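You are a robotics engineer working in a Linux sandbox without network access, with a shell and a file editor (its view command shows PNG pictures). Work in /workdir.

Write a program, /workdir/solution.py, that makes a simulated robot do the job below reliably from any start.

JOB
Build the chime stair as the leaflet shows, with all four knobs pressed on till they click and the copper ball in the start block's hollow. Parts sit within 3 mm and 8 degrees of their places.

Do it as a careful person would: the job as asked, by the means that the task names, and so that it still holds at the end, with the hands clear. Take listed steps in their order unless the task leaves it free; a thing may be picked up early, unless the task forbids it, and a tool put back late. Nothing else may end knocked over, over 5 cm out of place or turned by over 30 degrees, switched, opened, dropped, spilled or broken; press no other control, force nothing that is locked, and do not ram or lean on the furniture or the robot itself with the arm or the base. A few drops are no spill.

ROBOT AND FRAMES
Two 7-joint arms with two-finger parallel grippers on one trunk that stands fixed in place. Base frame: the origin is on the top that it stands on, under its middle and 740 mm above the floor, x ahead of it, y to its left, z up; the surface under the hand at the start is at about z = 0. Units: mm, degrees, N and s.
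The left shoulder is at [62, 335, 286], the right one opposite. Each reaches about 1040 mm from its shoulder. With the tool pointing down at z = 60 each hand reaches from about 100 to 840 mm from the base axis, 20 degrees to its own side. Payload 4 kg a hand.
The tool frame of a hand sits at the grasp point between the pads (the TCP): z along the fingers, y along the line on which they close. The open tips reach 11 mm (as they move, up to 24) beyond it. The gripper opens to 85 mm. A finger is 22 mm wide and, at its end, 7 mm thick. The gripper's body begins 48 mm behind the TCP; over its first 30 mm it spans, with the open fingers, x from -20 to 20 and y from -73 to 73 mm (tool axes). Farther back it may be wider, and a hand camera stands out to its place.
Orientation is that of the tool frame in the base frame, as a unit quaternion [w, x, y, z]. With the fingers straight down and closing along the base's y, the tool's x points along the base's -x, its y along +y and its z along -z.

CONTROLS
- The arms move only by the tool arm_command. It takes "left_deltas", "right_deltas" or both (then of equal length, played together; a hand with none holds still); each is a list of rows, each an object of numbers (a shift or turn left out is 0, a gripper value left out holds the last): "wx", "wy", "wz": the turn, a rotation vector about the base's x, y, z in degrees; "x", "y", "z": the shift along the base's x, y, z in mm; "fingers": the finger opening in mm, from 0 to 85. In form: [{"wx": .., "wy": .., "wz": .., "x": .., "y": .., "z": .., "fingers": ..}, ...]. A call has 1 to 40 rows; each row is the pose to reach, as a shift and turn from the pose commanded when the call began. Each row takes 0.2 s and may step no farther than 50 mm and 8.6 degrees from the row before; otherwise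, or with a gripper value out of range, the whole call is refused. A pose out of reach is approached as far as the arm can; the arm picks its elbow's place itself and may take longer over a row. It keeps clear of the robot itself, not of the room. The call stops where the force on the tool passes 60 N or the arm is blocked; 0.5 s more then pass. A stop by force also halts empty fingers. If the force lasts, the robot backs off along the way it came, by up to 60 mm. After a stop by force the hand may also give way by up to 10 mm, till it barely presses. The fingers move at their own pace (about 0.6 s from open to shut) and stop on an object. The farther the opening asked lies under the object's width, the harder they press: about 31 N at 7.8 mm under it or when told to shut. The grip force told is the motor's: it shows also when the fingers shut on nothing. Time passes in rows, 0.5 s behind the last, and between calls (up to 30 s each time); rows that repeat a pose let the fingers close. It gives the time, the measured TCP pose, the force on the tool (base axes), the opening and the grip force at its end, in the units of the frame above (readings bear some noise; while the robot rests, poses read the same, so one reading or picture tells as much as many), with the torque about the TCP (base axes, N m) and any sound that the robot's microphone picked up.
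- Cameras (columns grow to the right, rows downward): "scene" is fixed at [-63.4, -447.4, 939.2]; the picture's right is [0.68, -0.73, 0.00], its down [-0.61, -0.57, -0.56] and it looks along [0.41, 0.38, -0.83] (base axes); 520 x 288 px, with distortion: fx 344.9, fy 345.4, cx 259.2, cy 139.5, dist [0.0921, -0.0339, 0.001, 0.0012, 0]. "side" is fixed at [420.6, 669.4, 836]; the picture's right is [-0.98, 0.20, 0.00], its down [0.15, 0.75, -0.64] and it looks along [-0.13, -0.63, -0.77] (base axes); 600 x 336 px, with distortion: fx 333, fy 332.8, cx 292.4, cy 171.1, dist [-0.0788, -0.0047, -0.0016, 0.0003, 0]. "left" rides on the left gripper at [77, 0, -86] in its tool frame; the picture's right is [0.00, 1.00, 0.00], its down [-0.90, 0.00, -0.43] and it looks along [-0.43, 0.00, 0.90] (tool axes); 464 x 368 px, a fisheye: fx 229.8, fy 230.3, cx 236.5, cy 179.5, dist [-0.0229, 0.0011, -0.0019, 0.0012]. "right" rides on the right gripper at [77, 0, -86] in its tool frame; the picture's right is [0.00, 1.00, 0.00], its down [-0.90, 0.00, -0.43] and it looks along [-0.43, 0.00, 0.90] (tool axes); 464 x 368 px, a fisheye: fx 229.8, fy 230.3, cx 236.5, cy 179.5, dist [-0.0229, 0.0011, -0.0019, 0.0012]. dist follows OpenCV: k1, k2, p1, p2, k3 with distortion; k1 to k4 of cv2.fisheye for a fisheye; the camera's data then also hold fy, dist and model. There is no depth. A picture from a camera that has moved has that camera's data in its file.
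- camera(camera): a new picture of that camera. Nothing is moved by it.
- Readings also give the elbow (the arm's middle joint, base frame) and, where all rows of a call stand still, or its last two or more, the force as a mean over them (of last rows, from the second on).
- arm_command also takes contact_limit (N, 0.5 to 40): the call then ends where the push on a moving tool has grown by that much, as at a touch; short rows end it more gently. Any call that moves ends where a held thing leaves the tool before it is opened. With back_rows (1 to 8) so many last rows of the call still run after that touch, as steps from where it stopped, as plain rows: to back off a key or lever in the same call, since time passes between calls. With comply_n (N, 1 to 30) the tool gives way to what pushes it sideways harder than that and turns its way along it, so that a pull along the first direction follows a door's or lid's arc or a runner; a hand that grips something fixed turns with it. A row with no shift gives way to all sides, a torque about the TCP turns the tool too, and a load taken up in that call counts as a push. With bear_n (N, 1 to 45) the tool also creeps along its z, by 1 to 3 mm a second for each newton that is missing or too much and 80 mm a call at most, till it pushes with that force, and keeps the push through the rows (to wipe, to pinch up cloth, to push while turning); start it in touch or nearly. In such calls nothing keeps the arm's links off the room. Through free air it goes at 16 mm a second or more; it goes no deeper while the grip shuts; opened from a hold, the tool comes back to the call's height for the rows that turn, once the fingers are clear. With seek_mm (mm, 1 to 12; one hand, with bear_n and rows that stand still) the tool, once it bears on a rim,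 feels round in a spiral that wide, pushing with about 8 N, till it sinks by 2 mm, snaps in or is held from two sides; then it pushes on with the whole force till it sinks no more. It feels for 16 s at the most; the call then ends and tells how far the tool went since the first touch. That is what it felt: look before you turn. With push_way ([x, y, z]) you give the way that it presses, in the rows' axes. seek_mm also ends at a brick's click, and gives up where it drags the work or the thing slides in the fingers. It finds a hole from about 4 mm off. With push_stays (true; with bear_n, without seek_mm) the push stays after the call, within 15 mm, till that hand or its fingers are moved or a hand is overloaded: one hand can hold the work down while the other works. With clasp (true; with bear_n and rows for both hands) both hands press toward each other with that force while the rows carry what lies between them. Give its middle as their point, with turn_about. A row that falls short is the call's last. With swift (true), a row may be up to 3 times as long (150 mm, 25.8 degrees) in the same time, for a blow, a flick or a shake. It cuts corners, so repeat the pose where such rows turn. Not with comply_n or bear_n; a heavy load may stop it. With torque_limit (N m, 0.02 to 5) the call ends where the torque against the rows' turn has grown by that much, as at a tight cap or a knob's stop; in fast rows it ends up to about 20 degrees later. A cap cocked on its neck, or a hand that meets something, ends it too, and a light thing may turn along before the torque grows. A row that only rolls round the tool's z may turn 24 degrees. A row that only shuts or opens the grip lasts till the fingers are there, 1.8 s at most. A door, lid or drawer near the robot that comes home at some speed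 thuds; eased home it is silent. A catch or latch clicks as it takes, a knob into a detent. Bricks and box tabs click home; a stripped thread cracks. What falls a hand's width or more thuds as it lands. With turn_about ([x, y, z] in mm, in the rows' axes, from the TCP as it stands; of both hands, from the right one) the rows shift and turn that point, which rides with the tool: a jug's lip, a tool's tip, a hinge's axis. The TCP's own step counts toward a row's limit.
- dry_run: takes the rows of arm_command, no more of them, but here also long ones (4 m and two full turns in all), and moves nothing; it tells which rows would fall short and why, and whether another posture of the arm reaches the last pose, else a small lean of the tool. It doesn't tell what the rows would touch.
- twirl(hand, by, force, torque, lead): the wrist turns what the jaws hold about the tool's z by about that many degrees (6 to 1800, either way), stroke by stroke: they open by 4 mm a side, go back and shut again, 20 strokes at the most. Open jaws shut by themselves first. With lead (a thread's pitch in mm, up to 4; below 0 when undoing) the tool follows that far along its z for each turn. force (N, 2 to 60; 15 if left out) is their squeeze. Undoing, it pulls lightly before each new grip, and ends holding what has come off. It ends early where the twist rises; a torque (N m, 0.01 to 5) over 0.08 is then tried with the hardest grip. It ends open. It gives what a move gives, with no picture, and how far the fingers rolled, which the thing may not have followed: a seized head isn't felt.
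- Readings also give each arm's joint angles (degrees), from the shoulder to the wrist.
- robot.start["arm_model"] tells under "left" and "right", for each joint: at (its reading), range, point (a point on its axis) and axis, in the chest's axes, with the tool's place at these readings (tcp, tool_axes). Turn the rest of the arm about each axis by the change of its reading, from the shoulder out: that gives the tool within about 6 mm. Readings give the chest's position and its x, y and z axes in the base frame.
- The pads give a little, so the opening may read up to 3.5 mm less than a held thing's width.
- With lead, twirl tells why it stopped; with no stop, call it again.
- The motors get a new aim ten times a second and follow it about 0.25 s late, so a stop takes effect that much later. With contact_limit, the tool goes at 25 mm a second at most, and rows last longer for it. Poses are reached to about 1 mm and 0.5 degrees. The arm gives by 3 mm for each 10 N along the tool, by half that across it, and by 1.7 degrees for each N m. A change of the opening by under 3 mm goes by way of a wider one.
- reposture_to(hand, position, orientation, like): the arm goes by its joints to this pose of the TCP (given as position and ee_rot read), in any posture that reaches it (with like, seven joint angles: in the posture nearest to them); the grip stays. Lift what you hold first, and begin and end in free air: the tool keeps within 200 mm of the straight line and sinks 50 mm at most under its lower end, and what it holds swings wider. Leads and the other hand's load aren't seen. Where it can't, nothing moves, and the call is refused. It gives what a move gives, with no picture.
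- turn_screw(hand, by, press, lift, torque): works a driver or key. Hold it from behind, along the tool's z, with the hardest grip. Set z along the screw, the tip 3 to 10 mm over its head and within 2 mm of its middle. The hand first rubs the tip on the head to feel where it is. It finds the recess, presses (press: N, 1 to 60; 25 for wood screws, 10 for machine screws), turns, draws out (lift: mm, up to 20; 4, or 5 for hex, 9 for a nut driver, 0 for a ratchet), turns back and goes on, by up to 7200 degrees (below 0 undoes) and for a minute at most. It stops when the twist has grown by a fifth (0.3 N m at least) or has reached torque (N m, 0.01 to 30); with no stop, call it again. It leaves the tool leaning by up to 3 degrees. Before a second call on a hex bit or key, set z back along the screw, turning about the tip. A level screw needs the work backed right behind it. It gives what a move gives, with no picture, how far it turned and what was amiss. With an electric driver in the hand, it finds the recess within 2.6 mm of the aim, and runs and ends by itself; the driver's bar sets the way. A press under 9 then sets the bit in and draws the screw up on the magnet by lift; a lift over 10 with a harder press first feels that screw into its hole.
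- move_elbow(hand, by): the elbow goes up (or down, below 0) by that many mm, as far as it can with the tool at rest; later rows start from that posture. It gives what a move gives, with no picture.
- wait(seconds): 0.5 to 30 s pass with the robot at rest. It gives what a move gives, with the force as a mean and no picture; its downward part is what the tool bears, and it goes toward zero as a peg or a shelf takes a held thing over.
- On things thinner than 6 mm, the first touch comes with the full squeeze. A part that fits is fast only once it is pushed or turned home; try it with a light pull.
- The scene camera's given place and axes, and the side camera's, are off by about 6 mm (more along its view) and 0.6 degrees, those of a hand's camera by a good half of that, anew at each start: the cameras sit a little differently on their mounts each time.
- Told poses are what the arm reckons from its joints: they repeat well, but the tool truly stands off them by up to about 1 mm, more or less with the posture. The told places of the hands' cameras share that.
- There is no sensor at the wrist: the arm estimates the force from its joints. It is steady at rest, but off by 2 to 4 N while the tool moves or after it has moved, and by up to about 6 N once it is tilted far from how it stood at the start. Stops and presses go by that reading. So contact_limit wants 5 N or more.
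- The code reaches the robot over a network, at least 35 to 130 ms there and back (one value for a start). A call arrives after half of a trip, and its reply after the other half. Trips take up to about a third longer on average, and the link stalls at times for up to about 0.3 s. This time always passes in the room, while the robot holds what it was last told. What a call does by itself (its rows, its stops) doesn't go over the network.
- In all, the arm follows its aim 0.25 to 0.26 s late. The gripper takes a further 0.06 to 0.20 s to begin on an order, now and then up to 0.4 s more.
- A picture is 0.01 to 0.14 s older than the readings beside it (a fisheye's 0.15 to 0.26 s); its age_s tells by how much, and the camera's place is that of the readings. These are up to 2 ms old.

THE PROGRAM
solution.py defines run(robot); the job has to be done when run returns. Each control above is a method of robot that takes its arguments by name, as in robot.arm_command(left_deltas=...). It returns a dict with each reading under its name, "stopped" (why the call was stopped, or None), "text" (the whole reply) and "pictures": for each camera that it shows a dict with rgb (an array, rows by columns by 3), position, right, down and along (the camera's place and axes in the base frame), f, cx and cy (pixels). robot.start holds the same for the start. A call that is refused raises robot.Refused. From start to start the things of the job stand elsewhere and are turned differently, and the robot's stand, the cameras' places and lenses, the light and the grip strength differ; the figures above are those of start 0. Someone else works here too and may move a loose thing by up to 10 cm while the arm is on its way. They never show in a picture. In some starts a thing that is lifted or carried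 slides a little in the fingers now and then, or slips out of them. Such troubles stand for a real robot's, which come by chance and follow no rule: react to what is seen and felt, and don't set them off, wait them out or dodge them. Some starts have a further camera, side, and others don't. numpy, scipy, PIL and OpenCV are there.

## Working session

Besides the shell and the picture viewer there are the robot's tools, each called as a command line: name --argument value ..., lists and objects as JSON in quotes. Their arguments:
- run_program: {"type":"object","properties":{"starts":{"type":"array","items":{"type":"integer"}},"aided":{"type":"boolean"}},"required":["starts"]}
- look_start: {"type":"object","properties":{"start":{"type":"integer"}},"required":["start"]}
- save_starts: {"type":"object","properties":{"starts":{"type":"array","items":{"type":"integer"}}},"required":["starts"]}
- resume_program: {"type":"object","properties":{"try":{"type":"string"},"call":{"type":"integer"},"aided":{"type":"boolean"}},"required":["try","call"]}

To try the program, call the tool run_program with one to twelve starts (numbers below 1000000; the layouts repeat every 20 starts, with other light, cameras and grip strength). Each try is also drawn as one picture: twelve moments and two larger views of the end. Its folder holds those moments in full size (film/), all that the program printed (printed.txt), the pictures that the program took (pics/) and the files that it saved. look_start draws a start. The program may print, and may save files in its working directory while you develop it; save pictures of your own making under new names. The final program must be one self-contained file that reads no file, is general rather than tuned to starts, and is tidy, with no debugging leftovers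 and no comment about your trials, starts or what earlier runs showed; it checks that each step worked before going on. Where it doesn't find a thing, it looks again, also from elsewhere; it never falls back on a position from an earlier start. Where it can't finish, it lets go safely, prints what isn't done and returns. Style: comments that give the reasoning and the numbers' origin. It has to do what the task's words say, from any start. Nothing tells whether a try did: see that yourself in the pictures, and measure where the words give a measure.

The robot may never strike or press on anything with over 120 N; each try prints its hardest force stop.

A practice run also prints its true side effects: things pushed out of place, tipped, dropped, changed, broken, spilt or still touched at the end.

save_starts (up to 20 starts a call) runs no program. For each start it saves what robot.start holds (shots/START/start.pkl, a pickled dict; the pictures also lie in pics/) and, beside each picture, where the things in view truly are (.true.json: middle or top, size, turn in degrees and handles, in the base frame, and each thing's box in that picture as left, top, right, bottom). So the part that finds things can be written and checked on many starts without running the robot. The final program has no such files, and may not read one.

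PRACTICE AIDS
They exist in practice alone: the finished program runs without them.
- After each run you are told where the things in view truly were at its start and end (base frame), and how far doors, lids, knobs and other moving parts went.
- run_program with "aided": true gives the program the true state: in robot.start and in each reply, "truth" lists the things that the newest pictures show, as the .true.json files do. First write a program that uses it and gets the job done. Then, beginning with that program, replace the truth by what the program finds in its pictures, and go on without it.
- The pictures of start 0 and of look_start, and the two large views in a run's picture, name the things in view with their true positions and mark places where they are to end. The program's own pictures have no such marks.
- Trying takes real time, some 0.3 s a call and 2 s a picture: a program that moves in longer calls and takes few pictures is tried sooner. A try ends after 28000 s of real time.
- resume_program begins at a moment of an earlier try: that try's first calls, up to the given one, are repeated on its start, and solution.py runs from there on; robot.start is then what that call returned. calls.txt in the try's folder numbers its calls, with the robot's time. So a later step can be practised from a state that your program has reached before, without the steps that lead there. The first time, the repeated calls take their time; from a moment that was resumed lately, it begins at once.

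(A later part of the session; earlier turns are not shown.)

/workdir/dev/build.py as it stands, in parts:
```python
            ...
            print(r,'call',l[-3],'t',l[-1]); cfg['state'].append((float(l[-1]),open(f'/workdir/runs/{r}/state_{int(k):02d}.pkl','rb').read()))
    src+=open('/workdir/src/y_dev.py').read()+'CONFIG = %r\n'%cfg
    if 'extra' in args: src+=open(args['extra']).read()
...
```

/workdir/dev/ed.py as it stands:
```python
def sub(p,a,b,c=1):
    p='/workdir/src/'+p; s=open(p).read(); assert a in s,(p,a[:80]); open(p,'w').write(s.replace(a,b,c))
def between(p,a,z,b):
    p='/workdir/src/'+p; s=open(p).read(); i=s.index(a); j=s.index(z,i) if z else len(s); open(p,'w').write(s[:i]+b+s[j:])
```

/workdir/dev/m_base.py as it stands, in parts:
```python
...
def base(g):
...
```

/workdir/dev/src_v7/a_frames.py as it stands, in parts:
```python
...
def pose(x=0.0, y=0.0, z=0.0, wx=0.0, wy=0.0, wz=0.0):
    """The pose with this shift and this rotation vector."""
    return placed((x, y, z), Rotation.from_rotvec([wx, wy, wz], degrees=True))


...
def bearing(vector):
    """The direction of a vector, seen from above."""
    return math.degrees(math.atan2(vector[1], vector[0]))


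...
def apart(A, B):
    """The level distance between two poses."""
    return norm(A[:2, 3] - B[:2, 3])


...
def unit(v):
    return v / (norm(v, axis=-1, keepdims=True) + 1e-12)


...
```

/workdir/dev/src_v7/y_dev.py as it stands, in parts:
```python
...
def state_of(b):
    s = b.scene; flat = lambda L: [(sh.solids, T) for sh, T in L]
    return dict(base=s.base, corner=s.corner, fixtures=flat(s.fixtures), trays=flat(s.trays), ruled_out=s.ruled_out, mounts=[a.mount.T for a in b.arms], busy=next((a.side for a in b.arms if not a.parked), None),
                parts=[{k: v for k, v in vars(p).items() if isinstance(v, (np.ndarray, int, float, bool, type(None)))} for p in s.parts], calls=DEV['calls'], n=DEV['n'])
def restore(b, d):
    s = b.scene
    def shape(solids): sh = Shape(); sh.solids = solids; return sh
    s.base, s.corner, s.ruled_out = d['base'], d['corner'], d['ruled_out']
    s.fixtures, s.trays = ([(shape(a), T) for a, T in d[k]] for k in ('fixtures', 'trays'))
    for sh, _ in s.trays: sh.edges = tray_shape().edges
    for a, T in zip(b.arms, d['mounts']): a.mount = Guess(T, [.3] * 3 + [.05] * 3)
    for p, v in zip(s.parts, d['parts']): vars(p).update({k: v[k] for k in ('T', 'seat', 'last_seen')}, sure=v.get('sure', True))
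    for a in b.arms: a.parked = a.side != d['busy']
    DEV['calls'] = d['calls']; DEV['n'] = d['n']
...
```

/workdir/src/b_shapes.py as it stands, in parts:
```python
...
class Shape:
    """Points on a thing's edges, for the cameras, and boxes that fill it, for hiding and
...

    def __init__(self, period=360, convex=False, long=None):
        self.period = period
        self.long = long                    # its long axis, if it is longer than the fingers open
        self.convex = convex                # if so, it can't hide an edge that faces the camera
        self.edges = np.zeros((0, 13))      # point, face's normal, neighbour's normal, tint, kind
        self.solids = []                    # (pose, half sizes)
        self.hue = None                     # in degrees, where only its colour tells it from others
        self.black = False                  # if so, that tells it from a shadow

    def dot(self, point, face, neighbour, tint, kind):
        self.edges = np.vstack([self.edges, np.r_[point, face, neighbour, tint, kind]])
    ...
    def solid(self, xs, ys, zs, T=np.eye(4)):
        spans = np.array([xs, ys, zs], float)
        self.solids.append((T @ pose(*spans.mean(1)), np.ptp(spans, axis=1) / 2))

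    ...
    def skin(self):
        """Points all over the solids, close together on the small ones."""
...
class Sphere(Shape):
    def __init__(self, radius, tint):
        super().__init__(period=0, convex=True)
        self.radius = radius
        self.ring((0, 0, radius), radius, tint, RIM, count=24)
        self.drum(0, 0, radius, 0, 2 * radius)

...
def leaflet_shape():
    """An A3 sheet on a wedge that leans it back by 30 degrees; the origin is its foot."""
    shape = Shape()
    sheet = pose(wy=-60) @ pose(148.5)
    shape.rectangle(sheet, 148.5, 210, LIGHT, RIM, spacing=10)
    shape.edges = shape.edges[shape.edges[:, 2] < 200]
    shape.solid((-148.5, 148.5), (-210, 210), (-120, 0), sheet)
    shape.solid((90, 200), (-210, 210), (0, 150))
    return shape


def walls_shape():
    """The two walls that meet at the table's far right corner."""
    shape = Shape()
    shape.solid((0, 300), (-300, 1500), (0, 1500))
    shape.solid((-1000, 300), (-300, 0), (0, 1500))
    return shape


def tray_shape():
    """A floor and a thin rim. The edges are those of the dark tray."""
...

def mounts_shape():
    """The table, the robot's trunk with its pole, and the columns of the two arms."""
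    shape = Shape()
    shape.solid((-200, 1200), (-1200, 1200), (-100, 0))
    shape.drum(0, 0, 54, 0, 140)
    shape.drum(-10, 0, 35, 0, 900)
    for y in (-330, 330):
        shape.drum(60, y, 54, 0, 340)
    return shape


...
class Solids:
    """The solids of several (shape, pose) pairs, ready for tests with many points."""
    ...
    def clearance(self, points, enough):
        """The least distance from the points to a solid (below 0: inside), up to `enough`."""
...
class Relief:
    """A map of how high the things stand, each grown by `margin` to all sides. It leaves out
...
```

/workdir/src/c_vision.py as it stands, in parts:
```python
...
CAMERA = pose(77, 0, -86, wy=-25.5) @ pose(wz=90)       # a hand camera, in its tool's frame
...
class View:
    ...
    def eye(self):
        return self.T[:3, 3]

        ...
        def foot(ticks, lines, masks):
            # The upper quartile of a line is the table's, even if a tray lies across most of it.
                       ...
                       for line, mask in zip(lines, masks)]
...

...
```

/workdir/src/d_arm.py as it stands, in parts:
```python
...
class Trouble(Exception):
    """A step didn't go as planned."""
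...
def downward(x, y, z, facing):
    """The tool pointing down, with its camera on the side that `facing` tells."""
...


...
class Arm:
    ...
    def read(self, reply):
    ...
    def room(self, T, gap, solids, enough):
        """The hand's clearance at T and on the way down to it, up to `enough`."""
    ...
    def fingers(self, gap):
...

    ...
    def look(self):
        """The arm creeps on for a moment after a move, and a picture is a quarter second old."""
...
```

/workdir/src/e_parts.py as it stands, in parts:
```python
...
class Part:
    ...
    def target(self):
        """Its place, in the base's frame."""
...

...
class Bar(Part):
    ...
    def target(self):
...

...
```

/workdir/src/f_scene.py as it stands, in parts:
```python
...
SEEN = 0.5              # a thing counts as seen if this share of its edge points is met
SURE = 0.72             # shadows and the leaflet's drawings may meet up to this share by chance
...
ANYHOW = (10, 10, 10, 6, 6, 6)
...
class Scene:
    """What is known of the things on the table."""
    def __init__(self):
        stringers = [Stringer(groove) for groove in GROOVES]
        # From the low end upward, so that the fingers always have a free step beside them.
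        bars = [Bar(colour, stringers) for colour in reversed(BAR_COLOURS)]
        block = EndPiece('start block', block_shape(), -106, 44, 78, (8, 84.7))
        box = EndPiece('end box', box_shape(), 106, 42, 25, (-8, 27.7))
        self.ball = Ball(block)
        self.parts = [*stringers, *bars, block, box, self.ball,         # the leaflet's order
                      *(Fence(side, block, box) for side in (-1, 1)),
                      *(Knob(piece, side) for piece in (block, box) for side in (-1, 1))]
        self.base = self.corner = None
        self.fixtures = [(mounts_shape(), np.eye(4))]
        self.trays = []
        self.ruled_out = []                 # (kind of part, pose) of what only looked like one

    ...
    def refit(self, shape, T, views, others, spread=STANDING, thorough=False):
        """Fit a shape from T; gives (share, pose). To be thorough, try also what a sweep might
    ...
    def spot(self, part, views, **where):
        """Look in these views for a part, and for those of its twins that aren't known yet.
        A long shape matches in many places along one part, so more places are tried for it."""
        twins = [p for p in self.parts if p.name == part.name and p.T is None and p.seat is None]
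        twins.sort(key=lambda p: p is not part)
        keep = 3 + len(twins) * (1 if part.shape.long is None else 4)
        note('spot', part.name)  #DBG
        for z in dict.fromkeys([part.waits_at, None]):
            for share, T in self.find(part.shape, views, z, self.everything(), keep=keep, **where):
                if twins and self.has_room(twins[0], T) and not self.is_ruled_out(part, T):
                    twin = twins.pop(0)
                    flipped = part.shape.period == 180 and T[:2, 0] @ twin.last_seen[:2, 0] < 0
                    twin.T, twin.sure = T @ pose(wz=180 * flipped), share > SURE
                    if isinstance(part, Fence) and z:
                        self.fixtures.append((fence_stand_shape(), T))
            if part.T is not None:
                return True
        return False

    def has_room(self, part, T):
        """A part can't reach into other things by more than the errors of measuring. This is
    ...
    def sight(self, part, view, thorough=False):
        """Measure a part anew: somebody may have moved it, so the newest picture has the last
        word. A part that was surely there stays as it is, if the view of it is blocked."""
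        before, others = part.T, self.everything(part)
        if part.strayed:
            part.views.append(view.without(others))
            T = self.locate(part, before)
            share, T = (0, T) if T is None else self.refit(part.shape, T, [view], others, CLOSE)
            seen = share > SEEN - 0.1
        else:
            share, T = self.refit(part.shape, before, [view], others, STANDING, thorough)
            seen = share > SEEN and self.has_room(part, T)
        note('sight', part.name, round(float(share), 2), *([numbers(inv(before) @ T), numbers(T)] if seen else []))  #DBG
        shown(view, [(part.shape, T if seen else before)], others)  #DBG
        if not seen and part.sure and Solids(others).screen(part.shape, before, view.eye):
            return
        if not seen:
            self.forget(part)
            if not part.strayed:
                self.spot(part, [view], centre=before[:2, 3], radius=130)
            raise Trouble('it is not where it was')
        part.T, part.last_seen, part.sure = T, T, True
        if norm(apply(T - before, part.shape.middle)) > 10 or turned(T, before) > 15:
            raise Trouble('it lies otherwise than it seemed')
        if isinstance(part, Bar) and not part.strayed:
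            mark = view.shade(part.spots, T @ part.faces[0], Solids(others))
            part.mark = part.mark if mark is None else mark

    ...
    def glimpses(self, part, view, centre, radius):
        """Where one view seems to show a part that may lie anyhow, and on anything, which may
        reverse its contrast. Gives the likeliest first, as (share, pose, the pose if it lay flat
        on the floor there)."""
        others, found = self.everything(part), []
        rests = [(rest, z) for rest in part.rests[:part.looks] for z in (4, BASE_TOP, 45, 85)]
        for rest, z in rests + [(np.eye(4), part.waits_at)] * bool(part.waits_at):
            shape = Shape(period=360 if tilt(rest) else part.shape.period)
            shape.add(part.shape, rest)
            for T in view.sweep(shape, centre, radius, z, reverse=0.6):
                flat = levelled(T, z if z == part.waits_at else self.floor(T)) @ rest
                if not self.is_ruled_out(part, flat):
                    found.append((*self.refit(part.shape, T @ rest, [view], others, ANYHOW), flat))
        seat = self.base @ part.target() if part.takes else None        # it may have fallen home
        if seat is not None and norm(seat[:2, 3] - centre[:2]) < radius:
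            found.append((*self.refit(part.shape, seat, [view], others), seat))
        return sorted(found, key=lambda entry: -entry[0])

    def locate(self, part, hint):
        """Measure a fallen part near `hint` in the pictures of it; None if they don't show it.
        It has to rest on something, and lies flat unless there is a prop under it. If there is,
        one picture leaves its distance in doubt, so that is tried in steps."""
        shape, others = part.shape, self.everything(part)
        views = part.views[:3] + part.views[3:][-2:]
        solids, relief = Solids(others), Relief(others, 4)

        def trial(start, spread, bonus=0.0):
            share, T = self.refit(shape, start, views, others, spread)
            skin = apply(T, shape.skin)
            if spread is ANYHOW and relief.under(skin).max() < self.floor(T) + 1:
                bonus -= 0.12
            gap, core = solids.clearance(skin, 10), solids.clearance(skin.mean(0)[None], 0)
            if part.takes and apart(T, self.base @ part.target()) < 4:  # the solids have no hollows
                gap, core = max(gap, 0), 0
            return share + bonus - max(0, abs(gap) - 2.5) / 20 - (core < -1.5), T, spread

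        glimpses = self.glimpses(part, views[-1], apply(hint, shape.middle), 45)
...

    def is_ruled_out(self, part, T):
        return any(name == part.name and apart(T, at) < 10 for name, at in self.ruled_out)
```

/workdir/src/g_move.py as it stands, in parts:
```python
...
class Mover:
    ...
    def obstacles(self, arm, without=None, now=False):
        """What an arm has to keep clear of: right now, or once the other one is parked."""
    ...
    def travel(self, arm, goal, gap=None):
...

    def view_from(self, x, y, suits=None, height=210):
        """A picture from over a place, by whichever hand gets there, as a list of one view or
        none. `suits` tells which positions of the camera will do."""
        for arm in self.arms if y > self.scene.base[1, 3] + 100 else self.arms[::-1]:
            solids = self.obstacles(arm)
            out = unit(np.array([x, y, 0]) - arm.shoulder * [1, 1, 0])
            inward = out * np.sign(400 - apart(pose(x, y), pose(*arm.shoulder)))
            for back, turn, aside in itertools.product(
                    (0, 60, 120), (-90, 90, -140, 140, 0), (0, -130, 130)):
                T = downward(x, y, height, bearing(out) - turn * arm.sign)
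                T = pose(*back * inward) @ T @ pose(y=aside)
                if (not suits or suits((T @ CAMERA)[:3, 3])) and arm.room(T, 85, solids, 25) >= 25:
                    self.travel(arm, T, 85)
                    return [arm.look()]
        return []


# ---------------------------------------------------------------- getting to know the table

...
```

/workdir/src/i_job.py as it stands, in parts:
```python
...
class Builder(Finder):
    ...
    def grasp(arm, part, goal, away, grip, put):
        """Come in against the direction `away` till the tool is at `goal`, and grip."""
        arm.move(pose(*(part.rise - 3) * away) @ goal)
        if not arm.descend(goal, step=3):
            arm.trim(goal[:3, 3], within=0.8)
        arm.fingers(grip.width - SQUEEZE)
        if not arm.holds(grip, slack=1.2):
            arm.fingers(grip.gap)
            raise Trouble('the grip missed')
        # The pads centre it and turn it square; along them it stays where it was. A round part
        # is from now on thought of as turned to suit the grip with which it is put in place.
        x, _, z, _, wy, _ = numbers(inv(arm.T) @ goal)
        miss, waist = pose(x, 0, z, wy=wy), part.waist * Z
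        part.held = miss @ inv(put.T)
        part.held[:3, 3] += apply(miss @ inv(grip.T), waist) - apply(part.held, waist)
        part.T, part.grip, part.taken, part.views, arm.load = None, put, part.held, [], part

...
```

```bash
cd /workdir && export OMP_NUM_THREADS=1 OPENBLAS_NUM_THREADS=1 && python3 - <<'E'
exec(open('dev/ed.py').read())
# rule-outs
sub('f_scene.py','''                if twins and self.has_room(twins[0], T) and not self.is_ruled_out(part, T):''','''                if twins and self.has_room(twins[0], T) and not self.is_ruled_out(part, T, share):''')
between('f_scene.py','    def is_ruled_out(',None,'''    def is_ruled_out(self, part, T, share):
        """One bad picture doesn't outweigh a clear one; two do."""
        count = sum(name == part.name and apart(T, at) < 10 for name, at in self.ruled_out)
        return count > (share > SURE)


''')
sub('f_scene.py','''                if not self.is_ruled_out(part, flat):
                    found.append((*self.refit(part.shape, T @ rest, [view], others, ANYHOW), flat))
''','''                share, T = self.refit(part.shape, T @ rest, [view], others, ANYHOW)
                if not self.is_ruled_out(part, flat, share):
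                    found.append((share, T, flat))
''')
sub('f_scene.py','''            seen = share > SEEN and self.has_room(part, T)
''','''            known = part.sure and apart(T, before) < 3
            seen = share > SEEN - 0.1 * known and self.has_room(part, T)
''')
sub('i_job.py','''            arm.fingers(grip.gap)
            raise Trouble('the grip missed')''','''            arm.fingers(grip.gap)
            part.sure = False
            raise Trouble('the grip missed')''')
# what can bear a fallen part
sub('b_shapes.py','''        self.black = False                  # if so, that tells it from a shadow
''','''        self.black = False                  # if so, that tells it from a shadow
        self.steep = steep                  # if so, nothing can come to rest on it
''')
sub('b_shapes.py','def __init__(self, period=360, convex=False, long=None):','def __init__(self, period=360, convex=False, long=None, steep=False):')
sub('b_shapes.py','''the origin is its foot."""
    shape = Shape()''','''the origin is its foot."""
    shape = Shape(steep=True)''')
sub('b_shapes.py','''far right corner."""
    shape = Shape()''','''far right corner."""
    shape = Shape(steep=True)''')
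sub('b_shapes.py','''def mounts_shape():
    """The table, the robot's trunk with its pole, and the columns of the two arms."""
    shape = Shape()
    shape.solid((-200, 1200), (-1200, 1200), (-100, 0))
''','''def table_shape():
    shape = Shape()
    shape.solid((-200, 1200), (-1200, 1200), (-100, 0))
    return shape


def mounts_shape():
    """The robot's trunk with its pole, and the columns of the two arms."""
    shape = Shape(steep=True)
''')
sub('f_scene.py','self.fixtures = [(mounts_shape(), np.eye(4))]','self.fixtures = [(table_shape(), np.eye(4)), (mounts_shape(), np.eye(4))]')
sub('f_scene.py','''        solids, relief = Solids(others), Relief(others, 4)
''','''        solids, relief = Solids(others), Relief(others, 4)
        bearers = Solids([(thing, T) for thing, T in others if not thing.steep])
''')
sub('f_scene.py','''            gap, core = solids.clearance(skin, 10), solids.clearance(skin.mean(0)[None], 0)
            if part.takes and apart(T, self.base @ part.target()) < 4:  # the solids have no hollows
                gap, core = max(gap, 0), 0
            return share + bonus - max(0, abs(gap) - 2.5) / 20 - (core < -1.5), T, spread
''','''            sunk, core = (-solids.clearance(points, 0) for points in (skin, skin.mean(0)[None]))
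            if part.takes and apart(T, self.base @ part.target()) < 4:  # the solids have no hollows
                sunk = core = 0
            off = max(bearers.clearance(skin, 10), sunk)
            return share + bonus - max(0, off - 2.5) / 20 - (core > 1.5), T, spread
''')
between('g_move.py','    def view_from(','# ---------------------------------------------------------------- getting to know','''    def viewpoints(self, x, y, height):
        """The arms and poses for looking at a place from above, the handiest first."""
        for arm in self.arms if y > self.scene.base[1, 3] + 100 else self.arms[::-1]:
            solids = self.obstacles(arm)
            out = unit(np.array([x, y, 0]) - arm.shoulder * [1, 1, 0])
            inward = out * np.sign(400 - apart(pose(x, y), pose(*arm.shoulder)))
            for back, turn, aside in itertools.product(
                    (0, 60, 120), (-90, 90, -140, 140, 0), (0, -130, 130)):
                T = downward(x, y, height, bearing(out) - turn * arm.sign)
                T = pose(*back * inward) @ T @ pose(y=aside)
                if arm.room(T, 85, solids, 25) >= 25:
                    yield arm, T

    def view_from(self, x, y, suits=lambda eye: True, height=210):
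        """A picture from over a place, as a list of one view, or none if no hand gets there.
        `suits` tells which positions of the camera will do."""
        points = (point for point in self.viewpoints(x, y, height) if suits((point[1] @ CAMERA)[:3, 3]))
        for arm, T in itertools.islice(points, 3):
            with contextlib.suppress(Trouble):
                self.travel(arm, T, 85)
                return [arm.look()]
        return []


''')
sub('y_dev.py',"flat = lambda L: [(sh.solids, T) for sh, T in L]","flat = lambda L: [(sh.solids, T) for sh, T in L]")
sub('y_dev.py',"    for sh, _ in s.trays: sh.edges = tray_shape().edges\n","""    for sh, _ in s.trays: sh.edges = tray_shape().edges
    if len(s.fixtures[0][0].solids) > 1: s.fixtures[:1] = Scene().fixtures
    for sh, _ in s.fixtures[1:4]: sh.steep = True
""")
E
grep -n "fixtures\[" dev/*.py | cut -c1-140
```

```text
dev/t_drop.py:77:    return draw([(e,(200,200,200)) for e in sc.fixtures[:1]+sc.trays]+[(e,(150,150,230)) for e in sc.around(p)[1:] if not a
dev/t_stock.py:13:    b=builder(run,0); sc=b.scene; sc.fixtures=sc.fixtures[:3]; sc.trays=[]
```

```bash
cd /workdir && python3 dev/brief.py -q 016 | grep -v "ball.*locate" | cut -c1-250 | awk 'length($0)>0' | head -80
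```

```text
016_start76  cal0.99 cal0.99
   16 knob L s.45 !knob it is not where it was! s.46 !ob no way to take it was found! !d no way there; nothing moved)! !d no way there; nothing moved)! !d no way there; nothing moved)! !d no way there; nothing moved)! !d no way there; nothing moved)!
016_start77  cal0.99 cal0.99
   3 blue L s.91 s.83 w.62/.87 w.62/.83<SLID -0.0,-0.2,-3.4 r0.8> D0.3 F-0.3 w.67/i.88
   8 start R s.8 s.74 w.75/.66 w.7/.64<SLID 0.0,-0.2,-3.7 r0.1> D0.9 w.61/i.65
   9 end R s.78 s.67 w.77/.71 w.58/.78 D6.2 w.63/.77 D6.0 w.74/.76 D6.3 w.75/.76 D0.1 w.77/i.73
   10 ball R s.75 s.75 w.61/.28<SLID -0.0,-0.0,2.0 r0.0> w.53/.33 D-0.1 w.63/i.75
   14 knob R(detour) s.8 s.8 R s.79 s.8 w.67/.31 w.64/.44 <snap> D-0.2
   16 knob R s.79 s.8 w.77/.67 w.71/.67 <snap> D-0.5 w.67/i.57 w.66/i.69 w.66/i.75 w.65/i.8 w.67/i.79 w.72/i.4 w.72/i.69 w.69/i.0 w.69/i.59 w.69/i.66 w.7/i.65 w.7/i.65 w.69/i.76 w.69/i.6 w.7/i.0 w.76/i.0 w.79/i.76 w.79/i.8 w.63/i.84 END 1214/2348
016_start78  cal0.99 cal0.99
   8 start L(detour) s.67 s.68 L s.66 s.65 w.8/.81 w.72/.8 D1.1 w.65/i.81
   14 knob R s.79 s.0 !knob it is not where it was! R s.78 s.79 w.77/.4 w.78/.47 <snap> D-0.8
   16 knob R s.75 s.74 w.67/.67 w.64/.37 <snap> D-0.2 w.71/i.53 w.74/i.79 w.73/i.85 w.72/i.87 w.73/i.84 w.76/i.71 w.76/i.62 w.75/i.0 w.75/i.5 w.75/i.65 w.72/i.83 w.73/i.78 w.74/i.78 w.74/i.0 w.74/i.0 w.66/i.79 w.67/i.6 w.67/i.5 END 1190/2284
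016_start79  cal0.99 cal0.99
   11 fence R s.86 s.85 w.56/.92 w.59/.92 D11.7 w.56/.92 D0.5 F0.7 w.66/i.86
   16 knob R s.78 s.8 w.7/.5 w.7/.4 <snap> D0.1 w.66/i.63 w.67/i.73 w.65/i.75 w.65/i.8 w.68/i.51 w.71/i.62 w.68/i.82 w.67/i.0 w.67/i.44 w.69/i.62 w.7/i.58 w.68/i.7 w.68/i.78 w.68/i.0 w.68/i.0 w.65/i.8 w.66/i.55 w.66/i.42 END 1123/2082
016_start80  cal0.99 cal0.99
   2 purple L s.86 s.88 w.75/.85<SLID 0.0,-0.3,-2.3 r2.2> w.75/.87<SLID -0.0,-0.3,-2.5 r2.3> D-0.3 F-0.5 w.77/i.83
   15 knob R(detour) s.8 s.8 R s.79 s.8 w.6/.63 w.57/.63 <snap> D-0.3
   16 knob R s.8 s.72 w.71/.55 w.67/.42 <snap> D0.4 w.63/i.63 w.63/i.72 w.64/i.74 w.62/i.8 w.66/i.59 w.71/i.57 w.69/i.75 w.67/i.0 w.67/i.62 w.68/i.61 w.68/i.61 w.69/i.78 w.68/i.78 w.68/i.0 w.68/i.0 w.64/i.79 w.66/i.68 w.67/i.48 END 1146/2234
016_start81  cal0.99 cal0.99
   9 end R(detour) s.81 s.7 R s.73 s.14 !end box it is not where it was! s.64 L s.75 s.71 w.84/.69 w.79/.83 D0.7 w.72/i.69
   14 knob R s.78 s.8 <LEFT TOOL> ! it slipped out of the fingers! R s.79 s.8 w.65/.55 w.63/.38 D3.9 <snap>
   16 knob R s.61 s.57 w.61/.25<SLID -0.0,0.1,-8.0 r0.0> w.63/.28 <snap> D-1.7 w.65/i.52 w.66/i.7 w.65/i.74 w.64/i.8 w.68/i.49 w.72/i.63 w.7/i.78 w.7/i.06 w.69/i.72 w.71/i.64 w.7/i.7 w.7/i.8 w.69/i.8 w.69/i.68 w.7/i.0 w.65/i.78 w.67/i.42 END 1334/262
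016_start82  cal0.98 cal0.99
   0 string s.75 s.8 s.69 s.9 L s.79 s.75 ! it slipped out of the fingers! L s.79 s.79 w.92/.85 w.9/.91 D0.6 w.92/i.69
   8 start R s.69 s.66 w.65/.64<SLID 0.2,-0.1,-7.9 r0.2> w.64/.65<SLID -0.0,-0.1,-8.2 r0.2> D0.2 w.61/i.69
   9 end R(detour) s.71 s.71 R s.68 s.73 w.54/.74<SLID 0.8,-0.2,-11.6 r5.1> w.52/.68<SLID 1.8,-0.1,-11.7 r5.2> D0.0 w.61/i.73
   10 ball R s.75 s.75 w.64/.41<SLID -0.2,0.0,1.9 r0.0> w.57/.39<SLID -0.0,-0.0,1.8 r0.0> D0.5 w.63/i.75
   12 fence R s.85 s.85 ! it slipped out of the fingers! R s.77 s.82 w.62/.91 w.67/.91 D-0.5 F0.2 w.61/i.84
   15 knob R s.79 s.8 w.56/.55 w.55/.36<SLID 0.2,-0.8,-11.3 r-0.0> D-2.5 w.52/.4 <snap> D0.3
   16 knob R s.67 s.7 w.67/.58 w.68/.63 <snap> D-0.2 w.64/i.53 w.63/i.65 w.63/i.72 w.62/i.79 w.64/i.79 w.7/i.78 w.65/i.79 w.64/i.0 w.64/i.59 w.65/i.63 w.66/i.6 w.65/i.72 w.66/i.78 w.66/i.0 w.66/i.0 w.71/i.75 w.71/i.65 w.71/i.72 END 1311/2436
016_start83  cal0.99 cal0.99
   14 knob L s.79 s.8 w.62/.5 w.61/.4<SLID -0.0,0.1,1.6 r0.0> <snap> D1.4
   15 knob R(detour) s.8 s.8 R s.79 s.8 w.69/.5 w.65/.55 <snap> D-0.9
   16 knob R s.65 s.77 w.71/.65 w.72/.6 <snap> D-0.8 w.64/i.56 w.64/i.65 w.65/i.73 w.63/i.81 w.67/i.57 w.71/i.68 w.67/i.81 w.67/i.06 w.67/i.75 w.68/i.63 w.68/i.62 w.67/i.78 w.67/i.8 w.68/i.67 w.68/i.0 w.78/i.78 w.78/i.65 END 1217/2278
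016_start84  cal0.99 cal0.99
   8 start R s.74 s.76 w.73/.83 w.67/.72 D5.7 w.47 E.11 E.31 E.07 E.24/.75 D6.0 w.49 E.11 E.11 E.26 E.27/.78 D6.5 w.47 E.11 E.09 E.25 E.17/.77 D0.5 w.75/i.7
   10 ball L s.71 s.52 !ball the fingers have no room! L s.71 s.66 w.72/.47 w.67/.52 D-0.3 w.7/i.75
   16 knob R s.74 s.8 w.69/.41 w.7/.37 <snap> D0.8 w.67/i.63 w.67/i.71 w.67/i.75 w.66/i.8 w.68/i.59 w.71/i.65 w.68/i.78 w.67/i.43 w.67/i.75 w.68/i.63 w.68/i.56 w.68/i.72 w.68/i.78 w.68/i.0 w.68/i.0 w.64/i.56 w.65/i.46 END 1231/2293
016_start85  cal0.98 cal0.99
   8 start R(detour) s.8 s.81 R s.7 s.63 w.71/.77 w.81/.77 D1.4 w.54/i.75
   9 end R s.79 s.09 !end box it is not where it was! R s.78 s.76 w.78/.66 w.79/.72 D1.3 w.7/i.69
   10 ball L s.75 s.62 w.61/.33 w.53/.26<SLID -0.1,-0.0,-1.8 r0.0> D0.2 w.62/i.59
   16 knob R s.78 s.79 w.69/.47<SLID -0.0,0.1,1.9 r-0.0> w.69/.45 <snap> D-0.1 w.63/i.62 w.63/i.72 w.62/i.74 w.61/i.8 w.63/i.49 w.68/i.56 w.64/i.77 w.65/i.47 w.64/i.31 w.65/i.62 w.65/i.57 w.65/i.68 w.65/i.78 w.65/i.0 w.65/i.27 w.63/i.53 w.63/i.0 w.63
016_start86  cal0.99 cal0.99
   16 knob R s.73 s.72 w.74/.6 w.7/.55 <snap> D-0.1 w.7/i.65 w.69/i.72 w.69/i.77 w.68/i.79 w.7/i.52 w.74/i.57 w.71/i.79 w.7/i.0 w.71/i.75 w.71/i.69 w.73/i.6 w.72/i.8 w.73/i.72 w.72/i.0 w.73/i.0 w.66/i.8 w.66/i.72 w.66/i.62 END 1242/2399
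016_start87  cal0.99 cal0.99
   2 purple L s.85 s.89 <LEFT TOOL> ! it slipped out of the fingers! L s.8 s.87 w.67/.82 w.63/.86 D-0.2 F-0.4 w.68/i.88
   8 start L s.73 s.69 w.7/.8 w.7/.67<SLID -0.0,-0.1,-4.4 r0.3> D0.5 w.56/i.65
   9 end R(detour) s.79 s.66 R s.72 s.71 w.88/.87 w.79/.85 D1.1 w.74/i.71
   16 knob R s.66 s.78 w.73/.63 w.7/.63 <snap> D-0.7 w.65/i.63 w.64/i.72 w.65/i.76 w.63/i.8 w.68/i.77 w.74/i.63 w.7/i.8 w.69/i.55 w.68/i.62 w.7/i.6 w.72/i.55 w.69/i.72 w.7/i.78 w.71/i.0 w.7/i.61 w.73/i.84 w.75/i.78 END 1110/2149
```

```bash
cd /workdir; ls; wc -l src/*; cat dev/build.py; cat dev/lint.py
```

```text
dev
pics
runs
shots
solution.py
src
start0
tools_show.py
   106 src/a_frames.py
   454 src/b_shapes.py
   284 src/c_vision.py
   187 src/d_arm.py
   290 src/e_parts.py
   242 src/f_scene.py
   311 src/g_move.py
   213 src/h_plan.py
   328 src/i_job.py
    65 src/y_dev.py
  2480 total
import sys,glob,re
args=dict(a.split('=') for a in sys.argv[1:] if '=' in a); final='final' in sys.argv
src=''.join(open(f).read() for f in sorted(glob.glob('/workdir/src/[a-x]_*.py')))
if final: src=''.join(l for l in src.splitlines(True) if '#DBG' not in l)
else:
    cfg={}
    if 'until' in args: cfg['until']=int(args['until'])
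    if 'state' in args:      # state=RUN:K,RUN:K
        cfg['state']=[]
        for a in args['state'].split(','):
            r,k=a.split(':'); l=[l for l in open(f'/workdir/runs/{r}/log.txt') if l.startswith('===== %s '%k)][0].split()
            print(r,'call',l[-3],'t',l[-1]); cfg['state'].append((float(l[-1]),open(f'/workdir/runs/{r}/state_{int(k):02d}.pkl','rb').read()))
    src+=open('/workdir/src/y_dev.py').read()+'CONFIG = %r\n'%cfg
    if 'extra' in args: src+=open(args['extra']).read()
compile(src,'s','exec'); open('/workdir/solution.py','w').write(src); print(len(src.splitlines()),'lines')
import ast,sys,builtins,symtable
src=open('/workdir/solution.py').read(); t=symtable.symtable(src,'s','exec'); G={s.get_name() for s in t.get_symbols() if s.is_assigned() or s.is_imported() or s.is_namespace()}|set(dir(builtins))
used=set()
def walk(t):
    for s in t.get_symbols():
        if s.is_referenced(): used.add(s.get_name())
        if s.is_global() and s.is_referenced() and s.get_name() not in G: print('undefined',s.get_name(),'in',t.get_name())
        if t.get_type()=='function' and s.is_local() and not s.is_referenced() and not s.is_parameter() and s.get_name()!='_' and not any(s.get_name() in [x.get_name() for x in c.get_symbols()] for c in t.get_children()): print('unused',s.get_name(),'in',t.get_name())
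    for c in t.get_children(): walk(c)
walk(t); print('unused globals',sorted(G-used-set(dir(builtins))))
A=[n for n in ast.walk(ast.parse(src))]; attrs={n.attr for n in A if isinstance(n,ast.Attribute) and isinstance(n.ctx,ast.Load)}|used
print('unused methods',[n.name for n in A if isinstance(n,ast.FunctionDef) and n.name not in attrs and not n.name.startswith('__')])
print('unused attrs',{n.attr for n in A if isinstance(n,ast.Attribute) and isinstance(n.ctx,ast.Store)}-attrs)
print('long',[i+1 for i,l in enumerate(src.split('# ======')[0].splitlines()) if len(l)>100 and '#DBG' not in l])
```

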